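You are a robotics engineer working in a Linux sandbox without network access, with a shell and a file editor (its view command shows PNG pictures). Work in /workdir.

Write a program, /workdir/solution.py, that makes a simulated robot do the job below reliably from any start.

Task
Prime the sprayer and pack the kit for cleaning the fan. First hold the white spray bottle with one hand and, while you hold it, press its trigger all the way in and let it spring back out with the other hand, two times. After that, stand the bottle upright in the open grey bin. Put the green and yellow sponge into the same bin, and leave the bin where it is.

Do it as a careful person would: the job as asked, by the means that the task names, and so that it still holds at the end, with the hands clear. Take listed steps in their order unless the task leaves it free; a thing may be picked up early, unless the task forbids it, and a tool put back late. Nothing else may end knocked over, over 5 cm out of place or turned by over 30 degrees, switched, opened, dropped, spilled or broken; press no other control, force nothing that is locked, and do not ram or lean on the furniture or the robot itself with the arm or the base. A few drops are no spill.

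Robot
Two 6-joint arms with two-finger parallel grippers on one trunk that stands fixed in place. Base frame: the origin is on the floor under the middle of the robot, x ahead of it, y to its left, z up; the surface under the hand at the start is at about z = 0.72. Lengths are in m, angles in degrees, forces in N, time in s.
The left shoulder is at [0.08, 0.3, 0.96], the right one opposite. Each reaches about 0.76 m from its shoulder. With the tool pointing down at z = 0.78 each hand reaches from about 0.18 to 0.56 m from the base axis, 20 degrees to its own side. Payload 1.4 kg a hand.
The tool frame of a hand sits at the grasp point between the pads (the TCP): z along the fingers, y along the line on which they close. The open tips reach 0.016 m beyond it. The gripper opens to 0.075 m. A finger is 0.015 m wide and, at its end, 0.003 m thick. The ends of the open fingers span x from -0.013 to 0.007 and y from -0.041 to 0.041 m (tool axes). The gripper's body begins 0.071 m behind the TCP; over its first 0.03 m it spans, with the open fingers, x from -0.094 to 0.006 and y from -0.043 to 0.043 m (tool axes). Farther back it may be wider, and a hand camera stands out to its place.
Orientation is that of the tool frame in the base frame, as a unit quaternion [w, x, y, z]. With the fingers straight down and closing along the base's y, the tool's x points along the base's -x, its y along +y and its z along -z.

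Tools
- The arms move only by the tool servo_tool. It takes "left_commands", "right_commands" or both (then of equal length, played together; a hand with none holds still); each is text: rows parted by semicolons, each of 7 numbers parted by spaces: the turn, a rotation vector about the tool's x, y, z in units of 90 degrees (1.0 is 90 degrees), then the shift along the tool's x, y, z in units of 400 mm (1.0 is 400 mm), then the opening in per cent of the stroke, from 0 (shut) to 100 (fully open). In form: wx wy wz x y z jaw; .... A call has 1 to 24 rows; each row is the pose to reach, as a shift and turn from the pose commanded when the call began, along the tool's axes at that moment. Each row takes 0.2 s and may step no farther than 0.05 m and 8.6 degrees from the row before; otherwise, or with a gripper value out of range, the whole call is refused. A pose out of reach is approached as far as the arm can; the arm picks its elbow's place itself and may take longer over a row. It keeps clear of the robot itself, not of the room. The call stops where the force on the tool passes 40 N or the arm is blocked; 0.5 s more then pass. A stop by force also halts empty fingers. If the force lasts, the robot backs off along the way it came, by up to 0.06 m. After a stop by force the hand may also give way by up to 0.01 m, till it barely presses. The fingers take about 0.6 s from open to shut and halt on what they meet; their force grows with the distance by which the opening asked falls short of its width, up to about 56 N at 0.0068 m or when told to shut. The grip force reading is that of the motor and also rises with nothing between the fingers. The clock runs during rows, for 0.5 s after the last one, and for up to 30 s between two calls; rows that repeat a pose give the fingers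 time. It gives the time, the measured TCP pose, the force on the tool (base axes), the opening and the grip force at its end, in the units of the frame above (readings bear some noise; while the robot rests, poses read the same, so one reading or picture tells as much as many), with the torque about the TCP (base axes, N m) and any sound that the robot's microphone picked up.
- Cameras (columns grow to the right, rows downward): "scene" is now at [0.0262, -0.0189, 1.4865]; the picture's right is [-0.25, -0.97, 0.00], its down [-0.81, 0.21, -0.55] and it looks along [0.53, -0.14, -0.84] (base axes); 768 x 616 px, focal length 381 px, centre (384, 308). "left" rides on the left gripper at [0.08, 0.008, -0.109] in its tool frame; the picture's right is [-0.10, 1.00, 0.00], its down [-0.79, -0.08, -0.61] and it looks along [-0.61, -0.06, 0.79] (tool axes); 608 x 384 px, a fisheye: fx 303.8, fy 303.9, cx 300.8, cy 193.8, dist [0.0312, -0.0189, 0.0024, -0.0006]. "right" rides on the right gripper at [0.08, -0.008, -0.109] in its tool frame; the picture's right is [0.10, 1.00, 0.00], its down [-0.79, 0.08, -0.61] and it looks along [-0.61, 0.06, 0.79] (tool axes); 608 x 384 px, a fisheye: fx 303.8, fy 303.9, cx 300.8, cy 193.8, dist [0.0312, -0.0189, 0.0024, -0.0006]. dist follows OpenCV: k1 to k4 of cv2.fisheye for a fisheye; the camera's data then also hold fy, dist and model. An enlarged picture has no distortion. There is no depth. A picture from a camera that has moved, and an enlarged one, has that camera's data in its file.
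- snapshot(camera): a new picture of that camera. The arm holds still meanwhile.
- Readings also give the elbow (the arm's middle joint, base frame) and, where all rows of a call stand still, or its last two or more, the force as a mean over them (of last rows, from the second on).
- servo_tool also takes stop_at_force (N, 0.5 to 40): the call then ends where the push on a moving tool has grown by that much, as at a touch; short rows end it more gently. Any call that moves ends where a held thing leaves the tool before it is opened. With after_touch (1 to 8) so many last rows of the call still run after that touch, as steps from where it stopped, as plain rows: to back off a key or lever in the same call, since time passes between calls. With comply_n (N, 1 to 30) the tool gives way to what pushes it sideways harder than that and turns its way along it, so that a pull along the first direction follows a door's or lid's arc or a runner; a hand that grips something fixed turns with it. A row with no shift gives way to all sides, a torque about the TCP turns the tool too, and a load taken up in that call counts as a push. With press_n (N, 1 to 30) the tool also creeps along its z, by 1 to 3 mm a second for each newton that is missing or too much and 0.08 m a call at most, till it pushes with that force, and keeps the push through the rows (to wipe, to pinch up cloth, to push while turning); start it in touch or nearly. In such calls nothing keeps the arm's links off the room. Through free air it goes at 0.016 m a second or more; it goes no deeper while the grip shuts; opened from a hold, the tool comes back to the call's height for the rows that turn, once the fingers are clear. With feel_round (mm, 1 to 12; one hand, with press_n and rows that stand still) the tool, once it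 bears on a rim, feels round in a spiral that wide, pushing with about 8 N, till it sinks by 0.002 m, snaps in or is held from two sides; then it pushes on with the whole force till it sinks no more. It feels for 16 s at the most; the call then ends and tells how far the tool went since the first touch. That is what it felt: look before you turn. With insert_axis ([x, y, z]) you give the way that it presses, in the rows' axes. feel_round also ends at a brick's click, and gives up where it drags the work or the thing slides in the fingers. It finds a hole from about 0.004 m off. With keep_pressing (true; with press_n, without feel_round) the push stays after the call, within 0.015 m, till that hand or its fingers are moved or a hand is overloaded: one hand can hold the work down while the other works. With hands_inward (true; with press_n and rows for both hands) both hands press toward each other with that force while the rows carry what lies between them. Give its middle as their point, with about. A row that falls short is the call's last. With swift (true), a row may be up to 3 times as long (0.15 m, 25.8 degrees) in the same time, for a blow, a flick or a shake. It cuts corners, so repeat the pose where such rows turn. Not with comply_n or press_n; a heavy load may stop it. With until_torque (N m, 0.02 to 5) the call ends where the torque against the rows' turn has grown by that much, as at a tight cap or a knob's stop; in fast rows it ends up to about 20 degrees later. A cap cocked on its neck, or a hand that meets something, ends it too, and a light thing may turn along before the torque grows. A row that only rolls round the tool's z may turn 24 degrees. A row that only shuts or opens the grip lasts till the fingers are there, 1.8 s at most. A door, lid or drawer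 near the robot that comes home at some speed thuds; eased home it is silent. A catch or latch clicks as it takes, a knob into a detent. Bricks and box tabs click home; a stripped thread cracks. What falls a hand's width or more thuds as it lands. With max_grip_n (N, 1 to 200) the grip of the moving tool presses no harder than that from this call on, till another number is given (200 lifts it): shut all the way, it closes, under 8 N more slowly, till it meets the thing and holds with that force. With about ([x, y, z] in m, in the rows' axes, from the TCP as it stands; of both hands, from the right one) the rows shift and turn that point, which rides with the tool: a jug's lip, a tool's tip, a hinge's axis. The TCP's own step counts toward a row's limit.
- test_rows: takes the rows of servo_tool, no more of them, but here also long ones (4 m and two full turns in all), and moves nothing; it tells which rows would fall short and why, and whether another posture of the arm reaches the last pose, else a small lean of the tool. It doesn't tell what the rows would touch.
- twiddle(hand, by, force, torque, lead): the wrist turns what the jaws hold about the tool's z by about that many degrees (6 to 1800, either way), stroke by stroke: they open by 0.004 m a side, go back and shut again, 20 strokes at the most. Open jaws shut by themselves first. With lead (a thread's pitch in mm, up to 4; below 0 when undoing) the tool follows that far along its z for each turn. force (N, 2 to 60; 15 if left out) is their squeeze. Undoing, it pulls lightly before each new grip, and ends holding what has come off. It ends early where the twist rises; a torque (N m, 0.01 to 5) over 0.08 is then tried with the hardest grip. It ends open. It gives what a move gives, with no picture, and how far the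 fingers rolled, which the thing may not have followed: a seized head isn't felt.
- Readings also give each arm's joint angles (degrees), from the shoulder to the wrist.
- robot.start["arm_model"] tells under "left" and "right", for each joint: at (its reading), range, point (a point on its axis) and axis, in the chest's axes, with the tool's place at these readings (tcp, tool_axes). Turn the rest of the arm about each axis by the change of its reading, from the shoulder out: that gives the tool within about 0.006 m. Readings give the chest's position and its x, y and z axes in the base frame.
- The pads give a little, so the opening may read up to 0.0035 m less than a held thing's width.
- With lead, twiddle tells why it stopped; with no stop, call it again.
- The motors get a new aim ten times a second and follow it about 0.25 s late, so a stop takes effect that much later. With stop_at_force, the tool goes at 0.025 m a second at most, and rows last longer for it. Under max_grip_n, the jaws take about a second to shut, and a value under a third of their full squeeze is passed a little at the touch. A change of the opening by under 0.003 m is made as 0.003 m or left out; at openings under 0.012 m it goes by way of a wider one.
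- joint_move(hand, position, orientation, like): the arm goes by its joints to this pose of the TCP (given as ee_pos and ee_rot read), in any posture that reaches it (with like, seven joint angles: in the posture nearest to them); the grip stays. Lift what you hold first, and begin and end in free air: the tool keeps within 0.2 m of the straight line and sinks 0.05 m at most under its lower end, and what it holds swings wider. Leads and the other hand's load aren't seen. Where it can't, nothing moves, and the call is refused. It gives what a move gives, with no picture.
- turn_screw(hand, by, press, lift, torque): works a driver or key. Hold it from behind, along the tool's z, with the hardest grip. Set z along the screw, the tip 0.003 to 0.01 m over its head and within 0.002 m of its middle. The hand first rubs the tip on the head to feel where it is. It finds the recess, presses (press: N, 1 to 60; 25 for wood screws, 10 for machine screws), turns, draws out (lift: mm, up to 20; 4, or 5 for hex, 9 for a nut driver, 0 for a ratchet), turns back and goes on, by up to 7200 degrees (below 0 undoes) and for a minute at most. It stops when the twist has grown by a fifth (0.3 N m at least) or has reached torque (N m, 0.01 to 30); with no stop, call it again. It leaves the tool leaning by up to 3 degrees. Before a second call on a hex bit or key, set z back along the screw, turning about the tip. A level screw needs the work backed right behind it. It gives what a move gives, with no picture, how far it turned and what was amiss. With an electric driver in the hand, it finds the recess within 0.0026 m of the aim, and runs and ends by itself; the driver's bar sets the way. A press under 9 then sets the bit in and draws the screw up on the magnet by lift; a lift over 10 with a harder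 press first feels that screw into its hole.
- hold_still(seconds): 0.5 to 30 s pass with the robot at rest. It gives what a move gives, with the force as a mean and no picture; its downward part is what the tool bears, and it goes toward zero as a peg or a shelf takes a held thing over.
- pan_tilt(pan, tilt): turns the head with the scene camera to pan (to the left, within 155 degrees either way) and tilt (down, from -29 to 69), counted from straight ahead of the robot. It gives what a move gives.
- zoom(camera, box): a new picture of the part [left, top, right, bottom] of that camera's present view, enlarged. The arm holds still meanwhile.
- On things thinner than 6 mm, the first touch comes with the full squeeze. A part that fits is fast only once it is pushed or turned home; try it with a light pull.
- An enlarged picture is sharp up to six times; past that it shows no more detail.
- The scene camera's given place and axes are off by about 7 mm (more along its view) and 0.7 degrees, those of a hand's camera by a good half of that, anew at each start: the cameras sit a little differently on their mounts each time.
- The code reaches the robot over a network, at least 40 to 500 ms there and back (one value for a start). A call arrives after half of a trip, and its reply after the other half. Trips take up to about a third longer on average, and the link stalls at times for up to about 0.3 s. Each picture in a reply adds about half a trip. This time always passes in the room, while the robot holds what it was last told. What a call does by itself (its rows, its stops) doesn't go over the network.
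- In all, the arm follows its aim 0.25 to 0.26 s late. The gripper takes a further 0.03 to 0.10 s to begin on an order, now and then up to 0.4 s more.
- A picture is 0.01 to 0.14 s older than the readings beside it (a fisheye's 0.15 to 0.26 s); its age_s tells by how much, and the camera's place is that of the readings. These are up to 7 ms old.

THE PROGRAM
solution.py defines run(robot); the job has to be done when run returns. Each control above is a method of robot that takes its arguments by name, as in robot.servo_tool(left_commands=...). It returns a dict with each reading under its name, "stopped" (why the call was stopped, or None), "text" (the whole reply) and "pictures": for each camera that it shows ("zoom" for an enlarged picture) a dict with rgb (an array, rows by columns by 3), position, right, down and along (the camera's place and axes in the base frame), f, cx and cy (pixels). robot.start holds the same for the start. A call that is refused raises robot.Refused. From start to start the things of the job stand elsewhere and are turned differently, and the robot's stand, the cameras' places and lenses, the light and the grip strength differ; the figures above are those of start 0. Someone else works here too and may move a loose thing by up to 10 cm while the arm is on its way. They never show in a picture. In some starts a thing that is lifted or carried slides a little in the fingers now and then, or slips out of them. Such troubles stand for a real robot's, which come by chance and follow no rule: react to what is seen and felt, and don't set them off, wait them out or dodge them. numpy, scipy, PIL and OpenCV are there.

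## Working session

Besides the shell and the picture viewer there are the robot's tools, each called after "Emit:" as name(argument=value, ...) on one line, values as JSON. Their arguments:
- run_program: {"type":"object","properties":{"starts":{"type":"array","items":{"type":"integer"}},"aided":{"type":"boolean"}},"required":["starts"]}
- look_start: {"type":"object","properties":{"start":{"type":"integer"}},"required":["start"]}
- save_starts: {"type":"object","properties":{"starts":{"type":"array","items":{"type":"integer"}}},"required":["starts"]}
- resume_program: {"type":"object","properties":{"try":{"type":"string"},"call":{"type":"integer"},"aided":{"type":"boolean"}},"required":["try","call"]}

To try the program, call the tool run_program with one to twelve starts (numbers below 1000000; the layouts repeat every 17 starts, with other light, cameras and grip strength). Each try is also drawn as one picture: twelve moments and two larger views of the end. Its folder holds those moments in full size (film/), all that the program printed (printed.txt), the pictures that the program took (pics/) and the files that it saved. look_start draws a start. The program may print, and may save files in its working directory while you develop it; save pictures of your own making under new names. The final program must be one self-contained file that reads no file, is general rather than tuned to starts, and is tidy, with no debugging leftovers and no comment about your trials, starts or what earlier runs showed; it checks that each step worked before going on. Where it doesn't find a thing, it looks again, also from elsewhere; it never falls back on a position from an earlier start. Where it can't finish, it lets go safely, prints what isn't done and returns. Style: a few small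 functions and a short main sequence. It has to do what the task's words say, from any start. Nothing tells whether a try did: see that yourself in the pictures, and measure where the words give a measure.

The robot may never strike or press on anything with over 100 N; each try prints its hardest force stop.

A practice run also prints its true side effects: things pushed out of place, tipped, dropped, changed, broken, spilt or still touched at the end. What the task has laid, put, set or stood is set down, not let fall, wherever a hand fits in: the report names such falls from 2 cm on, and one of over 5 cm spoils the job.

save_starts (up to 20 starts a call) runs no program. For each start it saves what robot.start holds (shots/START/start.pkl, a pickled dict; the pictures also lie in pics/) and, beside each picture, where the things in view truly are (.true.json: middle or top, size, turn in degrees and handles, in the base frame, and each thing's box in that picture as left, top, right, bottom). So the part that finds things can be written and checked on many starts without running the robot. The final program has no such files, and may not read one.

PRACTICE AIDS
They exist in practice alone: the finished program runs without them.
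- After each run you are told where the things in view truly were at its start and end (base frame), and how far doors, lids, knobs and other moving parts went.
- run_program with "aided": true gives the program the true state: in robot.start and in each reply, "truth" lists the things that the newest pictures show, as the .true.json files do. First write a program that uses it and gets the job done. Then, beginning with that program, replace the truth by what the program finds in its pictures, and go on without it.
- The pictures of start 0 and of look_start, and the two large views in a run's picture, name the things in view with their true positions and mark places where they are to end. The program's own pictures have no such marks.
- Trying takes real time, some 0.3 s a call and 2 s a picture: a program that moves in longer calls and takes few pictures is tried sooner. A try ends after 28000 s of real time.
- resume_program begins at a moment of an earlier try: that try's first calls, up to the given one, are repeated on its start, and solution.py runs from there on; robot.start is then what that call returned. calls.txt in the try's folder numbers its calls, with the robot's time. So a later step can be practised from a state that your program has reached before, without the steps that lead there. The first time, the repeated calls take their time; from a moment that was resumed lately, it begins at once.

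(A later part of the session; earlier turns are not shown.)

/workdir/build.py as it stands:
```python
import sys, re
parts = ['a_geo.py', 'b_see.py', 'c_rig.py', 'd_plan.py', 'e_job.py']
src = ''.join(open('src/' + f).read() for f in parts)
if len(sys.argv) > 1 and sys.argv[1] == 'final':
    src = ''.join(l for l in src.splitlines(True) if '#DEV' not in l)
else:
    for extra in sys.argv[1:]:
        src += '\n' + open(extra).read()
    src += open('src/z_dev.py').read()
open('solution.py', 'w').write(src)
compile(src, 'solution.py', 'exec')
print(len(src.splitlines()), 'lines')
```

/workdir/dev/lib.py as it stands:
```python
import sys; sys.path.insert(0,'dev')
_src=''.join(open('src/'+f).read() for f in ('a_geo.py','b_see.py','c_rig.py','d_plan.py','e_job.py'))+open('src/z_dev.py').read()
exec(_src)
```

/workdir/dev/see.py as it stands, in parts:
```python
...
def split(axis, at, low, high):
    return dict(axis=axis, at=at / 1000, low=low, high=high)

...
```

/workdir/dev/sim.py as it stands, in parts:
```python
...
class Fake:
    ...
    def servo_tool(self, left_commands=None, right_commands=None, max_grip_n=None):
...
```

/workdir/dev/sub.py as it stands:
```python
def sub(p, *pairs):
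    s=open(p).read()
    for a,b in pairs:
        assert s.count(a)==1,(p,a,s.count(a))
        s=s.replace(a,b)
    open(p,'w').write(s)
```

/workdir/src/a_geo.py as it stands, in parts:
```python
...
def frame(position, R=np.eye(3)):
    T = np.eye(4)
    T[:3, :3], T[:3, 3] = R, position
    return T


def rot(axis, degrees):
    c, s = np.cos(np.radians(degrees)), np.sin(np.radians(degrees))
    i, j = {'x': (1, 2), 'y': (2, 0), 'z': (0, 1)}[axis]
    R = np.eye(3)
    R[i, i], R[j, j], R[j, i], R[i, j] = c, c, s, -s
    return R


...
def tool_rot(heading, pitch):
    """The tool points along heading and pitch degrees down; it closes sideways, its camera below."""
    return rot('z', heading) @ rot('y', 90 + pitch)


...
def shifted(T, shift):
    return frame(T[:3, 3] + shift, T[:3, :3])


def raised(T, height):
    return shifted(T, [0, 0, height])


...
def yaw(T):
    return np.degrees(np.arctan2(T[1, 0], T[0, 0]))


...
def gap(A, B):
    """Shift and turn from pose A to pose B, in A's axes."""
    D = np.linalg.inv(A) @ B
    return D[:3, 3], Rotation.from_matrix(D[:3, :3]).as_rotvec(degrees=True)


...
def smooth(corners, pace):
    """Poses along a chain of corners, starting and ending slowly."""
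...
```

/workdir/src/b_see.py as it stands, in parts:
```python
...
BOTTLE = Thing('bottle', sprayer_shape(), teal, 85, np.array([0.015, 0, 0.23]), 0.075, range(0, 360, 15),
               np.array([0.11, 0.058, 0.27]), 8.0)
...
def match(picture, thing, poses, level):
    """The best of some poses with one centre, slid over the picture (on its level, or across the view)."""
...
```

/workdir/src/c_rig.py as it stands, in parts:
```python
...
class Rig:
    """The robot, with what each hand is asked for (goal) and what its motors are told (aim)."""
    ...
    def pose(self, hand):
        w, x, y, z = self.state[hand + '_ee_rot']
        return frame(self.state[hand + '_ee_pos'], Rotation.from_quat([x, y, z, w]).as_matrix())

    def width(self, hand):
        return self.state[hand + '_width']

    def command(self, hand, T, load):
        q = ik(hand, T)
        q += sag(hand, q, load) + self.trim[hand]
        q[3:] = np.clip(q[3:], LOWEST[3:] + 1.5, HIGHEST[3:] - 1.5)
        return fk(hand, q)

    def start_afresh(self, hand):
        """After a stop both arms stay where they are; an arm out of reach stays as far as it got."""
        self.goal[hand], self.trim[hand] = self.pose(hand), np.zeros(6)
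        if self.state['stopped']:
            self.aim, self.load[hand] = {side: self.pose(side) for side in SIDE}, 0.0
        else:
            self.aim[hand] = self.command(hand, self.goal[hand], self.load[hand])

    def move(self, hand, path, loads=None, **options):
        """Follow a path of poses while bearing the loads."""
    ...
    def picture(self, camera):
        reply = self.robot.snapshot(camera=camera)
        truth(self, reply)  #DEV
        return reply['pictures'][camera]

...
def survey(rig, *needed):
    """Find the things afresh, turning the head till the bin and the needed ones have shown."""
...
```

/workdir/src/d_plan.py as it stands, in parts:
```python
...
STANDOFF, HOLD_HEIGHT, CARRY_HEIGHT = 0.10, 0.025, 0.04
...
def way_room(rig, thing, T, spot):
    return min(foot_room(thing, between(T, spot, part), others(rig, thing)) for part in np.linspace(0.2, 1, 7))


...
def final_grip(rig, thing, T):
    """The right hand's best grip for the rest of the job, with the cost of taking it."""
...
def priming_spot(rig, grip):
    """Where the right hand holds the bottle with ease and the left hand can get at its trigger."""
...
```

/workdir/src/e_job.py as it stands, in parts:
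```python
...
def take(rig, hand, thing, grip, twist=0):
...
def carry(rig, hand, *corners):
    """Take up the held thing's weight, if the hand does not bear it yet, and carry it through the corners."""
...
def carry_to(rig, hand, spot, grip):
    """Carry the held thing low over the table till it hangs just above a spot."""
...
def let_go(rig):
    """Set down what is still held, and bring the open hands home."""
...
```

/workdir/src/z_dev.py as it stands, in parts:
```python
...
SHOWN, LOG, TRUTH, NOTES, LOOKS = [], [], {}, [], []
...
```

```bash
cd /workdir && cat > dev/t39.py <<'E'
exec(open('/workdir/dev/lib.py').read())
import glob,re
num=lambda s:np.array([float(x) for x in re.findall(r'-?\d+\.?\d*',s)])
br=lambda l:[num(x) for x in re.findall(r'\[([^\]]*)\]',l)]
for d in sorted(glob.glob('/workdir/runs/0*/notes.txt')):
    if d[14:17]<'028': continue
    N=open(d).read().splitlines(); out=''; base=None
    for i,l in enumerate(N[:-1]):
        if 'left the tool' in l and 'STOP' in l: out+=' OUT'
        m=re.match(r'\s*[\d.]+ (shut|carried|down) (\w+)',l)
        if m and 'truth bottle' in N[i+1]:
            dz=(br(N[i+1])[0][2]-br(l)[0][2])*1000
            if m[1]=='shut': base=dz; out+=' | %s g%.0f'%(m[2][0], 135-dz)
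            elif base is not None: out+=' %s%+.0f'%(m[1][0],dz-base)
    if out: print(d[14:26].ljust(13),out)
E
python dev/t39.py
```

```text
028_start17/   | l g261 c+5 d+7 | r g258 c-2 c-1 d+1
028_start18/   | l g242 c-3 d-2 | r g245 c-1 c+2 d+3
028_start19/   | l g250 c-16 d-12
028_start20/   | l g258 c-8 d-5 | r g253 c-2 c-9 d-7
028_start21/   | l g255 OUT | l g260 c-7 d-4 | r g255 c-6 c-2 d+1
028_start22/   | l g253 c-2 d+1 | r g251 OUT | r g248 c-2 c+2 d+3
028_start23/   | r g259 c+3 c+4 d+7
028_start24/   | l g247 c-3 d-1 | r g240 c+0 c+1 d+3
028_start25/   | l g248 c+0 d+1 | r g231 c-8 c+6 d+7
028_start26/   | l g245 OUT | l g245 c-1 d+0 | r g257 c-6 c-1 d+2
028_start27/   | l g241 c-3 d-3 | r g240 c-3 c-7 d-5
028_start28/   | l g251 c-1 d+0 | r g241 c+3 c+4 d+6
031_start19/   | l g252 c-1 d+1 | r g238 OUT | r g236 c-5 c+5 d+8
031_start21/   | l g255 c-12 d-8
031_start24/   | l g246 c-3 d-1 | r g240 c+0 c+2 d+3
031_start25/   | l g249 c+2 d+3 | r g229 c-2 c+7 d+9
032_start21/   | l g256 OUT | l g258 c-15 d-11 | r g266 c-9 c-14 d-11
032_start29/   | l g254 c-13 d-10 | r g247 c-5 c-2 d+0
032_start30/   | l g265 c-4 d-1 | r g255 c-1 c-1 d+1
032_start31/   | l g241 OUT | l g247 c-2 d-1 | r g243 c-3 c+1 d+2
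032_start32/   | l g249 c-2 d-1 | r g246 c-3 d-1 | r g251 c+2 d+3
032_start33/   | l g251 c-6 d-3 | r g240 c-2 c+1 d+3
032_start34/   | l g259 c+5 d+8 | r g257 c-3 c-2 d+1
032_start35/   | l g244 c-3 d-1 | r g242 c-4 d-2 | r g247 OUT | r g247 OUT | r g243 c+1 d+2
032_start36/   | l g252 c+0 d+2 | r g236 c-3 c+7 d+9
032_start37/   | l g257 c-1 d+1 | r g257 c-3 c-5 d-2
032_start38/   | l g256 c-11 d-8 | r g269 c-10 c-6 d-3
032_start39/   | l g250 c-6 d-3 | r g249 c-3 c+1 d+4
035_start52/   | l g240 c-3 d-2 | r g245 c-1 c+3 d+4
035_start53/   | l g251 c-1 d+1 | r g237 c-2 c+6 d+8
035_start54/   | l g257 c-1 d+1 | r g257 c-5 c-1 d+2
035_start55/   | l g257 c-7 d-4 | r g247 c-11 c-9 d-7
035_start56/   | l g250 c-2 d+1 | r g252 c-3 d+0 | r g249 c-3 c+1 d+4 | r g242 c-2 d+0
035_start57/   | l g258 c-4 d-2 | r g252 c+0 c+0 d+3
035_start58/   | l g243 c-2 d+0 | r g241 c+1 c+2 d+4
035_start59/   | l g248 c+0 d+1 | r g232 c-10 c+9 d+10
035_start60/   | l g245 c+0 d+0 | r g263 c-5 c+0 d+2
035_start61/   | l g241 c-3 d-1 | r g245 c-1 c-3 d-3
035_start62/   | l g254 c-2 d+0 | r g246 d+1 | r g247 c+0 c+3 d+5
035_start63/   | l g256 c-13 d-10 | r g242 c-4 c-2 d+1
036_start64/   | l g264 OUT | l g266 c-1 d+2 | r g255 c-10 c-16 d-14
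036_start65/   | l g241 c+2 d+3 | r g247 c+2 c+5 d+6
036_start66/   | l g250 c-1 d+1 | r g251 c-4 c+1 d+3
036_start67/   | l g249 c-1 d+0 | r g241 c+0 c+4 d+6
036_start68/   | l g260 c+5 d+6 | r g256 c-2 c-1 d+1
036_start69/   | l g243 c-3 d-2 | r g244 OUT | r g243 c-1 c+3 d+5
036_start70/   | l g255 c-8 d-5 | r g244 c-2 c-3 d-1
036_start71/   | l g256 OUT | l g258 OUT | l g255 c+0 d+2 | r g255 c-12 c-10 d-7
036_start72/   | l g255 OUT | l g253 c-9 d-6 | r g249 c-13 c-13 d-10
036_start73/   | l g250 c-2 d+0 | r g251 c-2 c+1 d+4
036_start74/   | l g257 OUT | l g253 c-7 d-4 | r g251 c-2 c-4 d-1
036_start75/   | l g245 c-2 d-1 | r g238 c-8 c-16 d-12
042_start70/   | l g254 c-5 d-4 | r g247 OUT | r g244 c-2 c+3 d+3
042_start71/   | l g253 c+0 d+2 | r g256 c-8 c-7 d-3
042_start76/   | l g249 c+0 d+1 | r g237 OUT | r g231 OUT | r g235 OUT | l g246 c-8 d-6 | r g240 OUT | r g242 OUT | r g239 OUT | r g239 c-4 c+1 d+2
042_start77/   | l g245 c+0 d+1 | r g258 d+0 | r g262 c-5 c-1 d+2
042_start78/   | l g241 c+1 d+2 | r g246 c-2 c+1 d+3
042_start79/   | l g254 c-2 d+0 | r g243 c+2 c+3 d+6
042_start80/   | l g269 c-11 d-7 | r g253 c-10 c-13 d-9
042_start81/   | l g267 c-8 d-5 | r g261 c-13 c-14 d-11
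042_start82/   | l g240 c-7 d-6 | r g238 c-2 c-4 d-2
042_start83/   | l g248 c-2 d+0 | r g251 c-5 c+0 d+2
042_start84/   | l g250 c-5 d-3 | r g240 c-2 c+1 d+2
042_start85/   | l g259 c+6 d+8 | r g253 c-2 c-1 d-2
047_start14/   OUT OUT | l g244 c+3 d+3 | r g249 c+2 c+6 d+7
047_start16/   OUT OUT OUT OUT OUT | l g249 c-14 d-11 | r g243 OUT | r g244 c-1 c+3 d+4
047_start3/n   OUT OUT OUT | l g259 c-2 d+0 | r g257 OUT | r g258 c-7 c-14 d-10
047_start7/n   OUT OUT | l g247 c-1 d+0 | r g236 c-2 d+0 | l g245 c+0 d+1 | r g246 c+6 d+8
047_start76/   OUT OUT OUT OUT OUT | l g250 c+0 d-2 | r g232 c+1 c+6 d+8
047_start9/n   OUT OUT OUT | l g243 c+1 d+2 | r g266 d+0 | r g274 c+4 c+1 d+5
```

```bash
cd /workdir && cat > dev/drop.py <<'E'
def run(robot):
    """From a gripped, standing bottle: carry it sideways and let it slide out on the way; again while it stays up."""
    rig = Rig(robot)
    hand = 'right'
    try:
        rig.jaw[hand] = 0
        first = True
        for height, pace, dx, dy in TRIALS:
            if not first:
                let_go(rig); survey(rig, BOTTLE)
                cost, grip = final_grip(rig, BOTTLE, rig.places['bottle'])
                take(rig, hand, BOTTLE, grip)
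            else:
                rig.held[hand] = BOTTLE, rig.goal[hand]
            first = False
            start = rig.goal[hand]
            try:
                carry(rig, hand, raised(start, height))
            except Trouble as t:
                print('slipped at lift', t); continue
            rig.picture('scene'); z = TRUTH['spray bottle']['centre'][2] - 0.855
            n = 4
            path = [shifted(rig.goal[hand], np.array([dx, dy, 0]) * pace * k) for k in range(1, n + 3)]
            rows = [gap(rig.aim[hand], rig.command(hand, T, 8.0)) for T in path]
            jaws = [0, 0] + [40] * n
            text = '; '.join(' '.join(f'{v:.5f}' for v in (*(w / 90), *(d / 0.4), j)) for (d, w), j in zip(rows, jaws))
            rig.state = robot.servo_tool(right_commands=text)
            rig.aim[hand], rig.goal[hand], rig.jaw[hand] = rig.command(hand, path[-1], 8.0), path[-1], 100
            robot.hold_still(seconds=2)
            rig.picture('scene'); t = TRUTH['spray bottle']
            print('height %.3f (true %.3f) pace %.3f dir %s -> tilt %s at %s' % (height, z, pace, (dx, dy), t.get('tilt'), t['centre']), rig.state['stopped'])
            rig.held.pop(hand)
            if t.get('tilt', 0) > 20: break
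            rig.move(hand, [raised(rig.goal[hand], 0.02)] * 3, [4, 0, 0])
            rig.jaw[hand] = 99
    except Trouble as t:
        print('trouble', t)
TRIALS = [(0.025, 0.010, 0.7, 0.7), (0.025, 0.010, 0, -1), (0.025, 0.018, 0, 1), (0.025, 0.018, 0, -1), (0.04, 0.010, 0, 1), (0.04, 0.010, 0, -1), (0.04, 0.018, 0, 1), (0.04, 0.018, 0, -1), (0.07, 0.018, 0, 1), (0.07, 0.018, 0, -1)]
E
python build.py dev/drop.py
```

```text
1181 lines
```

Emit:
resume_program(try="050_start118", call=38, aided=true)

```text
start 118: the program ran to its end; ended at 278 s after 160 calls; force stops 0; side effects: spray tipped; speed knob was pushed out of place; spray was dropped, not set down; spray bottle was let fall 14 cm into its place; picture: runs/053_start118/film.png
truly, at the start (base frame, m): spray bottle middle [0.534, 0.121, 0.855], turned -134.0 degrees; spray bottle trigger middle [0.559, 0.147, 0.945], turned to -0.0 degrees (shut 0.0, open 20.0); parts bin middle [0.449, -0.29, 0.784], turned -90.0 degrees; sponge middle [0.375, 0.022, 0.736]; cross-head screwdriver middle [0.775, -0.194, 0.733], turned 93.0 degrees; pivot nut middle [0.65, 0.071, 0.723], turned -70.0 degrees; pivot bolt middle [0.633, 0.039, 0.725], turned -93.0 degrees; mains cord middle [0.75, -0.229, 0.732]; speed knob middle [0.626, 0.0, 0.737], turned -50.0 degrees
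truly, at the end (base frame, m): spray bottle middle [0.591, 0.079, 0.748], turned -44.0 degrees; spray bottle trigger middle [0.628, 0.17, 0.748], turned to -0.0 degrees (shut 0.0, open 20.0); parts bin middle [0.449, -0.289, 0.785], turned -90.0 degrees; sponge middle [0.338, 0.045, 0.736]; pivot bolt middle [0.639, 0.034, 0.726], turned -87.0 degrees; front guard middle [0.843, 0.08, 0.93], turned 18.0 degrees
truly, parts that move: spray bottle trigger turns from 0 (shut) to 20 (open) degrees: -0 at the start, -0 to -0 on the way, -0 at the end
height 0.025 (true 0.014) pace 0.010 dir (0.7, 0.7) -> tilt 0 at [0.396, -0.069, 0.855] None
height 0.025 (true 0.017) pace 0.010 dir (0, -1) -> tilt 0 at [0.408, -0.067, 0.855] None
height 0.025 (true 0.016) pace 0.018 dir (0, 1) -> tilt 0 at [0.407, -0.039, 0.855] None
height 0.025 (true 0.015) pace 0.018 dir (0, -1) -> tilt 0 at [0.412, -0.038, 0.855] None
height 0.040 (true 0.032) pace 0.010 dir (0, 1) -> tilt 0 at [0.418, -0.029, 0.855] None
height 0.040 (true 0.028) pace 0.010 dir (0, -1) -> tilt 0 at [0.411, -0.022, 0.855] None
height 0.040 (true 0.029) pace 0.018 dir (0, 1) -> tilt 91 at [0.591, 0.079, 0.748] None
```

```bash
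cd /workdir && cat > dev/one.py <<'E'
class Enough(BaseException): pass
def prime(rig, grip):
    spot = priming_spot(rig, grip)
    print('spot', spot[:2, 3], yaw(spot), 'from', rig.places['bottle'][:2, 3], yaw(rig.places['bottle']), 'way room', way_room(rig, BOTTLE, rig.places['bottle'], spot))
    try:
        carry_to(rig, 'right', spot, grip)
        print('no slip')
    except Trouble as t:
        print(t, rig.pose('right')[:3, 3])
    rig.robot.hold_still(seconds=2); rig.picture('scene')
    t = TRUTH['spray bottle']; print(t['centre'], t.get('tilt'))
    raise Enough
_run2 = run
def run(robot):
    try: _run2(robot)
    except Enough: pass
E
python build.py dev/one.py
```

```text
1159 lines
```

Emit:
resume_program(try="050_start118", call=23, aided=true)

```text
start 118: the program ran to its end; ended at 78 s after 23 calls; force stops 0; side effects: spray bottle was let fall 4 cm into its place; picture: runs/054_start118/film.png
truly, at the start (base frame, m): spray bottle middle [0.534, 0.121, 0.855], turned -134.0 degrees; spray bottle trigger middle [0.559, 0.147, 0.945], turned to -0.0 degrees (shut 0.0, open 20.0); parts bin middle [0.449, -0.29, 0.784], turned -90.0 degrees; sponge middle [0.375, 0.022, 0.736]; cross-head screwdriver middle [0.775, -0.194, 0.733], turned 93.0 degrees; pivot nut middle [0.65, 0.071, 0.723], turned -70.0 degrees; pivot bolt middle [0.633, 0.039, 0.725], turned -93.0 degrees; mains cord middle [0.75, -0.229, 0.732]; speed knob middle [0.626, 0.0, 0.737], turned -50.0 degrees
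truly, at the end (base frame, m): spray bottle middle [0.424, -0.08, 0.855], turned -172.0 degrees; spray bottle trigger middle [0.46, -0.074, 0.945], turned to -0.0 degrees (shut 0.0, open 20.0); parts bin middle [0.449, -0.29, 0.784], turned -90.0 degrees; sponge middle [0.375, 0.022, 0.736]; speed knob middle [0.626, 0.0, 0.737], turned -50.0 degrees; pivot bolt middle [0.633, 0.039, 0.725], turned -93.0 degrees; front guard middle [0.843, 0.079, 0.93], turned 18.0 degrees; cross-head screwdriver middle [0.775, -0.194, 0.733], turned 93.0 degrees; swing cord toggle middle [0.711, -0.25, 0.725], turned -98.0 degrees
truly, parts that move: spray bottle trigger turns from 0 (shut) to 20 (open) degrees: -0 at the start, -0 to -0 on the way, -0 at the end; fan rotor turns from 0 (shut) to 360 (open) degrees: 0 at the start, 0 to 0 on the way, 0 at the end
spot [ 0.519 -0.083] 75.0 from [ 0.37  -0.097] -15.19231466724439 way room 0.04283051580055605
stopped in row 17 (right hand): the held thing left the tool; the commanded pose is now the measured one [ 0.472 -0.08   1.051]
[0.424, -0.08, 0.855] 0
```

```bash
cd /workdir && cat > dev/drop.py <<'E'
import os
def run(robot):
    """From a gripped, standing bottle: carry it in a random direction, and see how it lands if it slips."""
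    rig, hand = Rig(robot), 'right'
    rng = np.random.default_rng(int.from_bytes(os.urandom(4), 'big'))
    height, pace = SETTING
    rig.jaw[hand] = 0
    start = rig.goal[hand]
    way, spin = rng.uniform(-25, 35), rng.uniform(0, 90)
    end = frame(start[:3, 3] + rot('z', way) @ [0.15, 0, 0], rot('z', spin) @ start[:3, :3])
    loads = list(np.arange(1.5, 8, 1.5))
    path = [raised(start, load / 1000) for load in loads]
    path += smooth([path[-1], raised(start, HOLD_HEIGHT), raised(start, height), raised(end, height)], pace)
    try:
        rig.move(hand, path, loads + [8.0] * (len(path) - len(loads))); why = 'no slip'
    except Trouble as t:
        why = str(t)[:18]
    robot.hold_still(seconds=2); rig.picture('scene'); t = TRUTH['spray bottle']
    print('height %.3f pace %.3f way %.0f spin %.0f: %s -> tilt %s at %s' % (height, pace, way, spin, why, t.get('tilt'), t['centre']))
SETTING = 0.04, 0.018
E
python build.py dev/drop.py
```

```text
1163 lines
```

Emit:
resume_program(try="050_start118", call=38, aided=true)

```text
start 118: the program ran to its end; ended at 75 s after 3 calls; force stops 0; side effects: spray is still touched; picture: runs/055_start118/film.png
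truly, at the start (base frame, m): spray bottle middle [0.534, 0.121, 0.855], turned -134.0 degrees; spray bottle trigger middle [0.559, 0.147, 0.945], turned to -0.0 degrees (shut 0.0, open 20.0); parts bin middle [0.449, -0.29, 0.784], turned -90.0 degrees; sponge middle [0.375, 0.022, 0.736]; cross-head screwdriver middle [0.775, -0.194, 0.733], turned 93.0 degrees; pivot nut middle [0.65, 0.071, 0.723], turned -70.0 degrees; pivot bolt middle [0.633, 0.039, 0.725], turned -93.0 degrees; mains cord middle [0.75, -0.229, 0.732]; speed knob middle [0.626, 0.0, 0.737], turned -50.0 degrees
truly, at the end (base frame, m): spray bottle middle [0.519, -0.149, 0.896], turned -169.0 degrees; parts bin middle [0.449, -0.29, 0.784], turned -90.0 degrees; sponge middle [0.375, 0.022, 0.736]; speed knob middle [0.626, 0.0, 0.737], turned -50.0 degrees; cross-head screwdriver middle [0.775, -0.194, 0.733], turned 93.0 degrees; swing cord toggle middle [0.711, -0.25, 0.725], turned -98.0 degrees; pivot bolt middle [0.633, 0.039, 0.725], turned -93.0 degrees; mains cord middle [0.75, -0.229, 0.732]; pivot nut middle [0.65, 0.071, 0.723], turned -70.0 degrees; plate screw middle [0.624, 0.09, 0.722], turned 133.0 degrees; plate screw middle [0.64, 0.097, 0.722], turned 88.0 degrees; front guard middle [0.843, 0.079, 0.93], turned 18.0 degrees; plate screw middle [0.645, 0.114, 0.722], turned 67.0 degrees; plate screw middle [0.649, 0.126, 0.722], turned 18.0 degrees; fan rotor middle [0.865, 0.078, 0.899], turned to 0.0 degrees (shut 0.0, open 360.0)
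truly, parts that move: spray bottle trigger turns from 0 (shut) to 20 (open) degrees: -0 at the start, -0 to -0 on the way, -0 at the end; fan rotor turns from 0 (shut) to 360 (open) degrees: 0 at the start, 0 to 0 on the way, 0 at the end
height 0.040 pace 0.018 way -20 spin 26: no slip -> tilt 2 at [0.519, -0.149, 0.896]
```

Emit:
resume_program(try="050_start118", call=38, aided=true)

```text
start 118: the program ran to its end; ended at 76 s after 3 calls; force stops 0; side effects: spray is still touched; picture: runs/056_start118/film.png
truly, at the start (base frame, m): spray bottle middle [0.534, 0.121, 0.855], turned -134.0 degrees; spray bottle trigger middle [0.559, 0.147, 0.945], turned to -0.0 degrees (shut 0.0, open 20.0); parts bin middle [0.449, -0.29, 0.784], turned -90.0 degrees; sponge middle [0.375, 0.022, 0.736]; cross-head screwdriver middle [0.775, -0.194, 0.733], turned 93.0 degrees; pivot nut middle [0.65, 0.071, 0.723], turned -70.0 degrees; pivot bolt middle [0.633, 0.039, 0.725], turned -93.0 degrees; mains cord middle [0.75, -0.229, 0.732]; speed knob middle [0.626, 0.0, 0.737], turned -50.0 degrees
truly, at the end (base frame, m): spray bottle middle [0.528, -0.127, 0.89], turned -143.0 degrees; spray bottle trigger middle [0.554, -0.108, 0.982], turned to -0.0 degrees (shut 0.0, open 20.0); parts bin middle [0.449, -0.29, 0.784], turned -90.0 degrees; sponge middle [0.375, 0.022, 0.736]; speed knob middle [0.626, 0.0, 0.737], turned -50.0 degrees; cross-head screwdriver middle [0.775, -0.194, 0.733], turned 93.0 degrees; pivot bolt middle [0.633, 0.039, 0.725], turned -93.0 degrees; swing cord toggle middle [0.711, -0.25, 0.725], turned -98.0 degrees; pivot nut middle [0.65, 0.071, 0.723], turned -70.0 degrees; mains cord middle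 [0.75, -0.229, 0.732]; front guard middle [0.843, 0.079, 0.93], turned 18.0 degrees; fan rotor middle [0.865, 0.078, 0.899], turned to 0.0 degrees (shut 0.0, open 360.0)
truly, parts that move: spray bottle trigger turns from 0 (shut) to 20 (open) degrees: -0 at the start, -0 to -0 on the way, -0 at the end; fan rotor turns from 0 (shut) to 360 (open) degrees: 0 at the start, 0 to 0 on the way, 0 at the end
height 0.040 pace 0.018 way -11 spin 51: no slip -> tilt 3 at [0.528, -0.127, 0.89]
```

Emit:
resume_program(try="050_start118", call=38, aided=true)

```text
start 118: the program ran to its end; ended at 75 s after 3 calls; force stops 0; side effects: spray is still touched; picture: runs/057_start118/film.png
truly, at the start (base frame, m): spray bottle middle [0.534, 0.121, 0.855], turned -134.0 degrees; spray bottle trigger middle [0.559, 0.147, 0.945], turned to -0.0 degrees (shut 0.0, open 20.0); parts bin middle [0.449, -0.29, 0.784], turned -90.0 degrees; sponge middle [0.375, 0.022, 0.736]; cross-head screwdriver middle [0.775, -0.194, 0.733], turned 93.0 degrees; pivot nut middle [0.65, 0.071, 0.723], turned -70.0 degrees; pivot bolt middle [0.633, 0.039, 0.725], turned -93.0 degrees; mains cord middle [0.75, -0.229, 0.732]; speed knob middle [0.626, 0.0, 0.737], turned -50.0 degrees
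truly, at the end (base frame, m): spray bottle middle [0.528, -0.122, 0.896], turned -161.0 degrees; parts bin middle [0.449, -0.29, 0.784], turned -90.0 degrees; sponge middle [0.375, 0.022, 0.736]; speed knob middle [0.626, 0.0, 0.737], turned -50.0 degrees; pivot bolt middle [0.633, 0.039, 0.725], turned -93.0 degrees; cross-head screwdriver middle [0.775, -0.194, 0.733], turned 93.0 degrees; swing cord toggle middle [0.711, -0.25, 0.725], turned -98.0 degrees; pivot nut middle [0.65, 0.071, 0.723], turned -70.0 degrees; plate screw middle [0.624, 0.09, 0.722], turned 133.0 degrees; mains cord middle [0.75, -0.229, 0.732]; plate screw middle [0.64, 0.097, 0.722], turned 88.0 degrees; front guard middle [0.843, 0.079, 0.93], turned 18.0 degrees; fan rotor middle [0.865, 0.078, 0.899], turned to 0.0 degrees (shut 0.0, open 360.0)
truly, parts that move: spray bottle trigger turns from 0 (shut) to 20 (open) degrees: -0 at the start, -0 to -0 on the way, -0 at the end; fan rotor turns from 0 (shut) to 360 (open) degrees: 0 at the start, 0 to 0 on the way, 0 at the end
height 0.040 pace 0.018 way -9 spin 34: no slip -> tilt 2 at [0.528, -0.122, 0.896]
```

Emit:
resume_program(try="050_start118", call=38, aided=true)

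```text
start 118: the program ran to its end; ended at 75 s after 3 calls; force stops 0; side effects: spray is still touched; picture: runs/058_start118/film.png
truly, at the start (base frame, m): spray bottle middle [0.534, 0.121, 0.855], turned -134.0 degrees; spray bottle trigger middle [0.559, 0.147, 0.945], turned to -0.0 degrees (shut 0.0, open 20.0); parts bin middle [0.449, -0.29, 0.784], turned -90.0 degrees; sponge middle [0.375, 0.022, 0.736]; cross-head screwdriver middle [0.775, -0.194, 0.733], turned 93.0 degrees; pivot nut middle [0.65, 0.071, 0.723], turned -70.0 degrees; pivot bolt middle [0.633, 0.039, 0.725], turned -93.0 degrees; mains cord middle [0.75, -0.229, 0.732]; speed knob middle [0.626, 0.0, 0.737], turned -50.0 degrees
truly, at the end (base frame, m): spray bottle middle [0.512, -0.021, 0.899], turned 168.0 degrees; parts bin middle [0.449, -0.29, 0.784], turned -90.0 degrees; sponge middle [0.375, 0.022, 0.736]; speed knob middle [0.626, 0.0, 0.737], turned -50.0 degrees; pivot bolt middle [0.633, 0.039, 0.725], turned -93.0 degrees; plate screw middle [0.624, 0.09, 0.722], turned 133.0 degrees; pivot nut middle [0.65, 0.071, 0.723], turned -70.0 degrees; plate screw middle [0.64, 0.097, 0.722], turned 88.0 degrees; plate screw middle [0.635, 0.109, 0.722], turned -32.0 degrees; plate screw middle [0.645, 0.105, 0.722], turned 75.0 degrees; plate screw middle [0.645, 0.114, 0.722], turned 67.0 degrees; front guard middle [0.843, 0.079, 0.93], turned 18.0 degrees; plate screw middle [0.649, 0.126, 0.722], turned 18.0 degrees; fan rotor middle [0.865, 0.078, 0.899], turned to 0.0 degrees (shut 0.0, open 360.0); cross-head screwdriver middle [0.775, -0.194, 0.733], turned 93.0 degrees; swing cord toggle middle [0.711, -0.25, 0.725], turned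 -98.0 degrees
truly, parts that move: spray bottle trigger turns from 0 (shut) to 20 (open) degrees: -0 at the start, -0 to -0 on the way, -0 at the end; fan rotor turns from 0 (shut) to 360 (open) degrees: 0 at the start, 0 to 0 on the way, 0 at the end
height 0.040 pace 0.018 way 27 spin 3: no slip -> tilt 2 at [0.512, -0.021, 0.899]
```

```bash
cd /workdir && cat > dev/drop.py <<'E'
import os
def run(robot):
    """Drop the bottle on purpose while it moves sideways, and see how it lands; again while it stays up."""
    rig, hand = Rig(robot), 'right'
    rng = np.random.default_rng(int.from_bytes(os.urandom(4), 'big'))
    rig.jaw[hand] = 0
    rig.held[hand] = BOTTLE, rig.goal[hand]
    rest = rig.goal[hand]
    try:
        for k in range(8):
            height, pace = SETTINGS[k % len(SETTINGS)]
            if k:
                let_go(rig); survey(rig, BOTTLE)
                take(rig, hand, BOTTLE, final_grip(rig, BOTTLE, rig.places['bottle'])[1])
            start = rig.goal[hand]
            side = rng.choice([-1, 1]); way = rot('z', rng.uniform(-15, 15)) @ [0, side, 0]
            here = frame(np.r_[0.44, -0.09, start[2, 3] + height] - 3 * pace * way, tool_rot(0, np.degrees(np.arcsin(-start[2, 2]))))
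            try:
                carry(rig, hand, raised(start, height), here)
            except Trouble as t:
                print('slipped', t); continue
            rig.picture('scene'); z = TRUTH['spray bottle']['centre'][2] - 0.855
            path = [shifted(here, way * pace * j) for j in range(1, 5)]
            rows = [gap(rig.aim[hand], rig.command(hand, T, 8.0)) for T in path]
            text = '; '.join(' '.join(f'{v:.5f}' for v in (*(w / 90), *(d / 0.4), j)) for (d, w), j in zip(rows, [0, 0, 100, 100]))
            rig.state = robot.servo_tool(right_commands=text)
            rig.aim[hand], rig.goal[hand], rig.jaw[hand] = rig.command(hand, path[-1], 8.0), path[-1], 100
            tilts = []
            for _ in range(8):
                rig.picture('scene'); tilts.append(TRUTH['spray bottle'].get('tilt'))
            robot.hold_still(seconds=2)
            rig.picture('scene'); t = TRUTH['spray bottle']
            print('height %.3f (true %.3f) pace %.3f side %d -> rocks %s, ends %s' % (height, z, pace, side, tilts, t.get('tilt')))
            rig.held.pop(hand)
            if t.get('tilt', 0) > 20: break
            rig.move(hand, [raised(rig.goal[hand], 0.02)] * 3, [4, 0, 0])
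    except Trouble as t:
        print('trouble', t)
SETTINGS = [(0.032, 0.009), (0.04, 0.009), (0.032, 0.018), (0.04, 0.018)]
E
python build.py dev/drop.py
```

```text
1182 lines
```

Emit:
resume_program(try="050_start118", call=38, aided=true)

```text
start 118: the program ran to its end; ended at 76 s after 14 calls; force stops 0; side effects: spray tipped; picture: runs/059_start118/film.png
truly, at the start (base frame, m): spray bottle middle [0.534, 0.121, 0.855], turned -134.0 degrees; spray bottle trigger middle [0.559, 0.147, 0.945], turned to -0.0 degrees (shut 0.0, open 20.0); parts bin middle [0.449, -0.29, 0.784], turned -90.0 degrees; sponge middle [0.375, 0.022, 0.736]; cross-head screwdriver middle [0.775, -0.194, 0.733], turned 93.0 degrees; pivot nut middle [0.65, 0.071, 0.723], turned -70.0 degrees; pivot bolt middle [0.633, 0.039, 0.725], turned -93.0 degrees; mains cord middle [0.75, -0.229, 0.732]; speed knob middle [0.626, 0.0, 0.737], turned -50.0 degrees
truly, at the end (base frame, m): spray bottle middle [0.462, 0.073, 0.751], turned -171.0 degrees; spray bottle trigger middle [0.482, 0.168, 0.74], turned to -0.0 degrees (shut 0.0, open 20.0); parts bin middle [0.449, -0.29, 0.784], turned -90.0 degrees; sponge middle [0.384, 0.025, 0.751]; speed knob middle [0.626, 0.0, 0.737], turned -50.0 degrees; pivot bolt middle [0.633, 0.039, 0.725], turned -93.0 degrees; plate screw middle [0.624, 0.09, 0.722], turned 133.0 degrees; pivot nut middle [0.65, 0.071, 0.723], turned -70.0 degrees; plate screw middle [0.64, 0.097, 0.722], turned 88.0 degrees; plate screw middle [0.635, 0.109, 0.722], turned -32.0 degrees; plate screw middle [0.645, 0.105, 0.722], turned 75.0 degrees; plate screw middle [0.645, 0.114, 0.722], turned 67.0 degrees; plate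 screw middle [0.649, 0.126, 0.722], turned 18.0 degrees; front guard middle [0.843, 0.079, 0.93], turned 18.0 degrees; cross-head screwdriver middle [0.775, -0.194, 0.733], turned 93.0 degrees; swing cord toggle middle [0.711, -0.25, 0.725], turned -98.0 degrees
truly, parts that move: spray bottle trigger turns from 0 (shut) to 20 (open) degrees: -0 at the start, -0 to -0 on the way, -0 at the end
height 0.032 (true 0.030) pace 0.009 side 1 -> rocks [20, 28, 46, 87, 89, 90, 91, 91], ends 91
```

Emit:
resume_program(try="050_start118", call=38, aided=true)

```text
start 118: the program ran to its end; ended at 77 s after 14 calls; force stops 0; side effects: spray tipped; picture: runs/060_start118/film.png
truly, at the start (base frame, m): spray bottle middle [0.534, 0.121, 0.855], turned -134.0 degrees; spray bottle trigger middle [0.559, 0.147, 0.945], turned to -0.0 degrees (shut 0.0, open 20.0); parts bin middle [0.449, -0.29, 0.784], turned -90.0 degrees; sponge middle [0.375, 0.022, 0.736]; cross-head screwdriver middle [0.775, -0.194, 0.733], turned 93.0 degrees; pivot nut middle [0.65, 0.071, 0.723], turned -70.0 degrees; pivot bolt middle [0.633, 0.039, 0.725], turned -93.0 degrees; mains cord middle [0.75, -0.229, 0.732]; speed knob middle [0.626, 0.0, 0.737], turned -50.0 degrees
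truly, at the end (base frame, m): spray bottle middle [0.457, 0.069, 0.752], turned -171.0 degrees; spray bottle trigger middle [0.476, 0.164, 0.739], turned to -0.0 degrees (shut 0.0, open 20.0); parts bin middle [0.449, -0.29, 0.784], turned -90.0 degrees; sponge middle [0.38, 0.025, 0.747]; speed knob middle [0.626, 0.0, 0.737], turned -50.0 degrees; pivot bolt middle [0.633, 0.039, 0.725], turned -93.0 degrees; plate screw middle [0.624, 0.09, 0.722], turned 133.0 degrees; pivot nut middle [0.65, 0.071, 0.723], turned -70.0 degrees; plate screw middle [0.64, 0.097, 0.722], turned 88.0 degrees; plate screw middle [0.635, 0.109, 0.722], turned -32.0 degrees; plate screw middle [0.645, 0.105, 0.722], turned 75.0 degrees; plate screw middle [0.645, 0.114, 0.722], turned 67.0 degrees; plate screw middle [0.649, 0.126, 0.722], turned 18.0 degrees; front guard middle [0.843, 0.079, 0.93], turned 18.0 degrees; cross-head screwdriver middle [0.775, -0.194, 0.733], turned 93.0 degrees; swing cord toggle middle [0.711, -0.25, 0.725], turned -98.0 degrees
truly, parts that move: spray bottle trigger turns from 0 (shut) to 20 (open) degrees: -0 at the start, -0 to -0 on the way, -0 at the end
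height 0.032 (true 0.029) pace 0.009 side 1 -> rocks [92, 91, 91, 91, 91, 91, 91, 91], ends 91
```

```bash
cd /workdir && python - <<'E'
exec(open('dev/sub.py').read())
sub('dev/drop.py', ("[0, 0, 100, 100]", "[0, 0, 45, 0]"),
 ("SETTINGS = [(0.032, 0.009), (0.04, 0.009), (0.032, 0.018), (0.04, 0.018)]", "SETTINGS = [(0.04, 0.0), (0.04, 0.008), (0.04, 0.008), (0.07, 0.0), (0.04, 0.018), (0.04, 0.018), (0.07, 0.008), (0.07, 0.018)]"),
 ("rig.command(hand, path[-1], 8.0), path[-1], 100", "rig.command(hand, path[-1], 8.0), path[-1], 0\n            moved, w = ((rig.pose(hand) - path[-1])[:3, 3] * 1000).round(), rig.width(hand)\n            if rig.state['stopped']: rig.start_afresh(hand)"),
 ("t.get('tilt')))\n            rig.held", "t.get('tilt')), moved, w, (rig.state['stopped'] or '')[:17])\n            rig.held"),
 ("[4, 0, 0])", "[0, 0, 0])"))
E
python build.py dev/drop.py
```

```text
1184 lines
```

Emit:
resume_program(try="050_start118", call=38, aided=true)

```text
start 118: the program ran to its end; ended at 77 s after 14 calls; force stops 0; side effects: spray tipped; plate screw was pushed out of place; plate screw was pushed out of place; plate screw was pushed out of place; plate screw was pushed out of place; plate screw was pushed out of place; picture: runs/061_start118/film.png
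truly, at the start (base frame, m): spray bottle middle [0.534, 0.121, 0.855], turned -134.0 degrees; spray bottle trigger middle [0.559, 0.147, 0.945], turned to -0.0 degrees (shut 0.0, open 20.0); parts bin middle [0.449, -0.29, 0.784], turned -90.0 degrees; sponge middle [0.375, 0.022, 0.736]; cross-head screwdriver middle [0.775, -0.194, 0.733], turned 93.0 degrees; pivot nut middle [0.65, 0.071, 0.723], turned -70.0 degrees; pivot bolt middle [0.633, 0.039, 0.725], turned -93.0 degrees; mains cord middle [0.75, -0.229, 0.732]; speed knob middle [0.626, 0.0, 0.737], turned -50.0 degrees
truly, at the end (base frame, m): spray bottle middle [0.563, 0.092, 0.747], turned 138.0 degrees; spray bottle trigger middle [0.651, 0.134, 0.745], turned to -0.0 degrees (shut 0.0, open 20.0); parts bin middle [0.449, -0.29, 0.784], turned -90.0 degrees; sponge middle [0.357, 0.031, 0.736]; speed knob middle [0.626, 0.0, 0.737], turned -50.0 degrees; pivot bolt middle [0.633, 0.039, 0.725], turned -93.0 degrees; pivot nut middle [0.65, 0.071, 0.723], turned -71.0 degrees; plate screw middle [0.661, 0.068, 0.723], turned 126.0 degrees; plate screw middle [0.636, 0.111, 0.723], turned -13.0 degrees; plate screw middle [0.643, 0.121, 0.722], turned 178.0 degrees; cross-head screwdriver middle [0.775, -0.194, 0.733], turned 93.0 degrees; front guard middle [0.843, 0.079, 0.93], turned 18.0 degrees; swing cord toggle middle [0.711, -0.25, 0.725], turned -98.0 degrees
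truly, parts that move: spray bottle trigger turns from 0 (shut) to 20 (open) degrees: -0 at the start, -0 to -0 on the way, -0 at the end
height 0.040 (true 0.038) pace 0.000 side -1 -> rocks [91, 91, 91, 91, 91, 91, 91, 91], ends 91 [17. 13. 33.] 0.0
```

Emit:
resume_program(try="050_start118", call=38, aided=true)

```text
start 118: the program ran to its end; ended at 77 s after 14 calls; force stops 0; side effects: spray tipped; plate screw was pushed out of place; plate screw was pushed out of place; plate screw was pushed out of place; plate screw was pushed out of place; plate screw was pushed out of place; picture: runs/062_start118/film.png
truly, at the start (base frame, m): spray bottle middle [0.534, 0.121, 0.855], turned -134.0 degrees; spray bottle trigger middle [0.559, 0.147, 0.945], turned to -0.0 degrees (shut 0.0, open 20.0); parts bin middle [0.449, -0.29, 0.784], turned -90.0 degrees; sponge middle [0.375, 0.022, 0.736]; cross-head screwdriver middle [0.775, -0.194, 0.733], turned 93.0 degrees; pivot nut middle [0.65, 0.071, 0.723], turned -70.0 degrees; pivot bolt middle [0.633, 0.039, 0.725], turned -93.0 degrees; mains cord middle [0.75, -0.229, 0.732]; speed knob middle [0.626, 0.0, 0.737], turned -50.0 degrees
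truly, at the end (base frame, m): spray bottle middle [0.563, 0.092, 0.747], turned 138.0 degrees; spray bottle trigger middle [0.651, 0.134, 0.745], turned to -0.0 degrees (shut 0.0, open 20.0); parts bin middle [0.449, -0.29, 0.784], turned -90.0 degrees; sponge middle [0.357, 0.031, 0.736]; speed knob middle [0.626, 0.0, 0.737], turned -50.0 degrees; pivot bolt middle [0.633, 0.039, 0.725], turned -93.0 degrees; pivot nut middle [0.65, 0.071, 0.723], turned -71.0 degrees; plate screw middle [0.661, 0.068, 0.723], turned 126.0 degrees; plate screw middle [0.636, 0.111, 0.723], turned -13.0 degrees; plate screw middle [0.643, 0.121, 0.722], turned 178.0 degrees; cross-head screwdriver middle [0.775, -0.194, 0.733], turned 93.0 degrees; front guard middle [0.843, 0.079, 0.93], turned 18.0 degrees; swing cord toggle middle [0.711, -0.25, 0.725], turned -98.0 degrees
truly, parts that move: spray bottle trigger turns from 0 (shut) to 20 (open) degrees: -0 at the start, -0 to -0 on the way, -0 at the end
height 0.040 (true 0.038) pace 0.000 side -1 -> rocks [91, 91, 91, 91, 91, 91, 91, 91], ends 91 [17. 13. 33.] 0.0
```

```bash
cd /workdir && awk '{printf "%s:%s:%s  ", $1,$2,$4} END {print ""}' runs/050_start120/calls.txt | fold -w 200; cat > solution.py <<'E'
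def run(robot):
    print(robot.start.get('stopped'), robot.start['right_ee_pos'], robot.start['right_width'], [k for k in robot.start if 'reach' in k or 'sound' in k])
    for t in robot.snapshot(camera='scene').get('truth', []):
        if t['name'] in ('spray bottle',):
            print(t['name'], t['centre'], t.get('yaw'), t.get('tilt'))
E
python - <<'E'
from PIL import Image
import glob
m=Image.new('RGB',(4*400,3*330))
for r,d in enumerate(['048_start106','048_start109','050_start116']):
    fs=sorted(glob.glob(f'runs/{d}/pics/*.png'))
    # a lone hand picture between two surveys
    kinds=[f.split('_')[-1][:-4] for f in fs]
    for i in range(5,len(fs)-2):
        if kinds[i] in('left','right') and kinds[i-1]=='zoom' and kinds[i+1]=='scene':
            j=max(k for k in range(i) if kinds[k]=='scene')
            pick=[fs[j+1],fs[i],fs[i+2],next(f for f,k in zip(fs[i+1:],kinds[i+1:]) if k in('left','right'))]
            print(d,[p.split('/')[-1] for p in pick])
            for c,p in enumerate(pick):
                im=Image.open(p).convert('RGB'); im.thumbnail((400,330)); m.paste(im,(c*400,r*330))
            break
m.save('tmp/lone.png')
E
```

```text
1:5.1:servo_tool  2:5.4:snapshot  3:10.9:servo_tool  4:11.2:snapshot  5:12.8:pan_tilt  6:13.1:snapshot  7:13.6:zoom  8:14.1:zoom  9:14.8:zoom  10:25.0:servo_tool  11:25.3:snapshot  12:27.5:servo_tool 
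 13:27.8:snapshot  14:31.5:servo_tool  15:33.3:servo_tool  16:34.5:servo_tool  17:36.4:servo_tool  18:39.6:servo_tool  19:41.2:servo_tool  20:43.2:servo_tool  21:48.0:servo_tool  22:48.3:snapshot  23:
48.8:zoom  24:49.3:zoom  25:50.0:zoom  26:60.7:servo_tool  27:61.0:snapshot  28:63.2:servo_tool  29:63.5:snapshot  30:67.2:servo_tool  31:69.0:servo_tool  32:70.2:servo_tool  33:72.2:servo_tool  34:75
.5:servo_tool  35:77.0:servo_tool  36:79.0:servo_tool  37:83.6:servo_tool  38:83.9:snapshot  39:84.4:zoom  40:84.9:zoom  41:85.8:zoom  42:97.1:servo_tool  43:97.4:snapshot  44:99.5:servo_tool  45:99.8
:snapshot  46:103.6:servo_tool  47:105.3:servo_tool  48:106.5:servo_tool  49:108.5:servo_tool  50:111.4:servo_tool  51:113.0:servo_tool  52:115.0:servo_tool  53:119.7:servo_tool  54:119.9:snapshot  55
:120.5:zoom  56:121.0:zoom  57:121.6:zoom  58:132.2:servo_tool  59:132.5:snapshot  60:134.6:servo_tool  61:134.9:snapshot  62:138.3:servo_tool  63:139.5:servo_tool  64:141.2:servo_tool  65:142.4:servo
_tool  66:144.6:servo_tool  67:150.0:servo_tool  68:153.3:servo_tool  69:154.9:servo_tool  70:160.6:servo_tool  71:162.4:servo_tool  72:162.7:snapshot  73:163.2:zoom  74:163.7:zoom  75:164.4:zoom  76:
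170.2:servo_tool  77:170.5:snapshot  78:172.7:servo_tool  79:172.9:snapshot  80:174.5:servo_tool  81:175.7:servo_tool  82:177.5:servo_tool  83:179.5:servo_tool  84:185.9:servo_tool  85:187.3:servo_too
l  86:192.9:servo_tool  87:194.5:servo_tool  88:194.8:snapshot  89:197.0:servo_tool  90:197.2:snapshot  91:198.8:servo_tool  92:200.0:servo_tool  93:201.8:servo_tool  94:202.9:servo_tool  95:204.2:ser
vo_tool  96:205.4:servo_tool  97:208.8:servo_tool  98:211.0:servo_tool  99:211.3:snapshot  100:213.3:servo_tool  101:213.6:snapshot  102:217.3:servo_tool  103:219.5:servo_tool  104:219.7:snapshot  105
:221.8:servo_tool  106:222.1:snapshot  107:228.0:servo_tool  108:230.6:servo_tool  109:230.9:snapshot  110:231.3:zoom  111:233.6:servo_tool  112:235.2:servo_tool  113:237.2:servo_tool  114:242.2:servo
_tool  115:242.6:snapshot  116:243.0:zoom  117:243.5:zoom  118:244.2:zoom  119:249.4:servo_tool  120:249.6:snapshot  121:251.8:servo_tool  122:252.1:snapshot  123:253.6:servo_tool  124:254.8:servo_too
l  125:256.6:servo_tool  126:257.7:servo_tool  127:259.7:servo_tool  128:265.3:servo_tool  129:269.3:servo_tool  130:272.7:servo_tool  131:274.3:servo_tool  132:279.3:servo_tool  133:279.6:snapshot  1
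34:280.0:zoom  135:280.5:zoom  136:281.1:zoom  137:286.9:servo_tool  138:289.4:servo_tool  139:289.7:snapshot  140:291.6:servo_tool  141:291.9:snapshot  142:293.7:servo_tool  143:295.5:servo_tool  144
:298.6:servo_tool  145:304.2:servo_tool  146:305.8:servo_tool  147:307.0:servo_tool  148:311.4:servo_tool  149:312.8:servo_tool  150:314.5:servo_tool  151:318.1:servo_tool  152:324.9:servo_tool  153:3
26.9:servo_tool  154:332.5:servo_tool  155:333.6:servo_tool  156:333.9:snapshot  157:334.4:zoom  158:334.9:zoom  159:335.6:zoom  
048_start106 ['009_zoom.png', '014_left.png', '020_zoom.png', '025_left.png']
048_start109 ['032_zoom.png', '037_right.png', '043_zoom.png', '048_right.png']
050_start116 ['035_zoom.png', '040_right.png', '047_zoom.png', '052_right.png']
```

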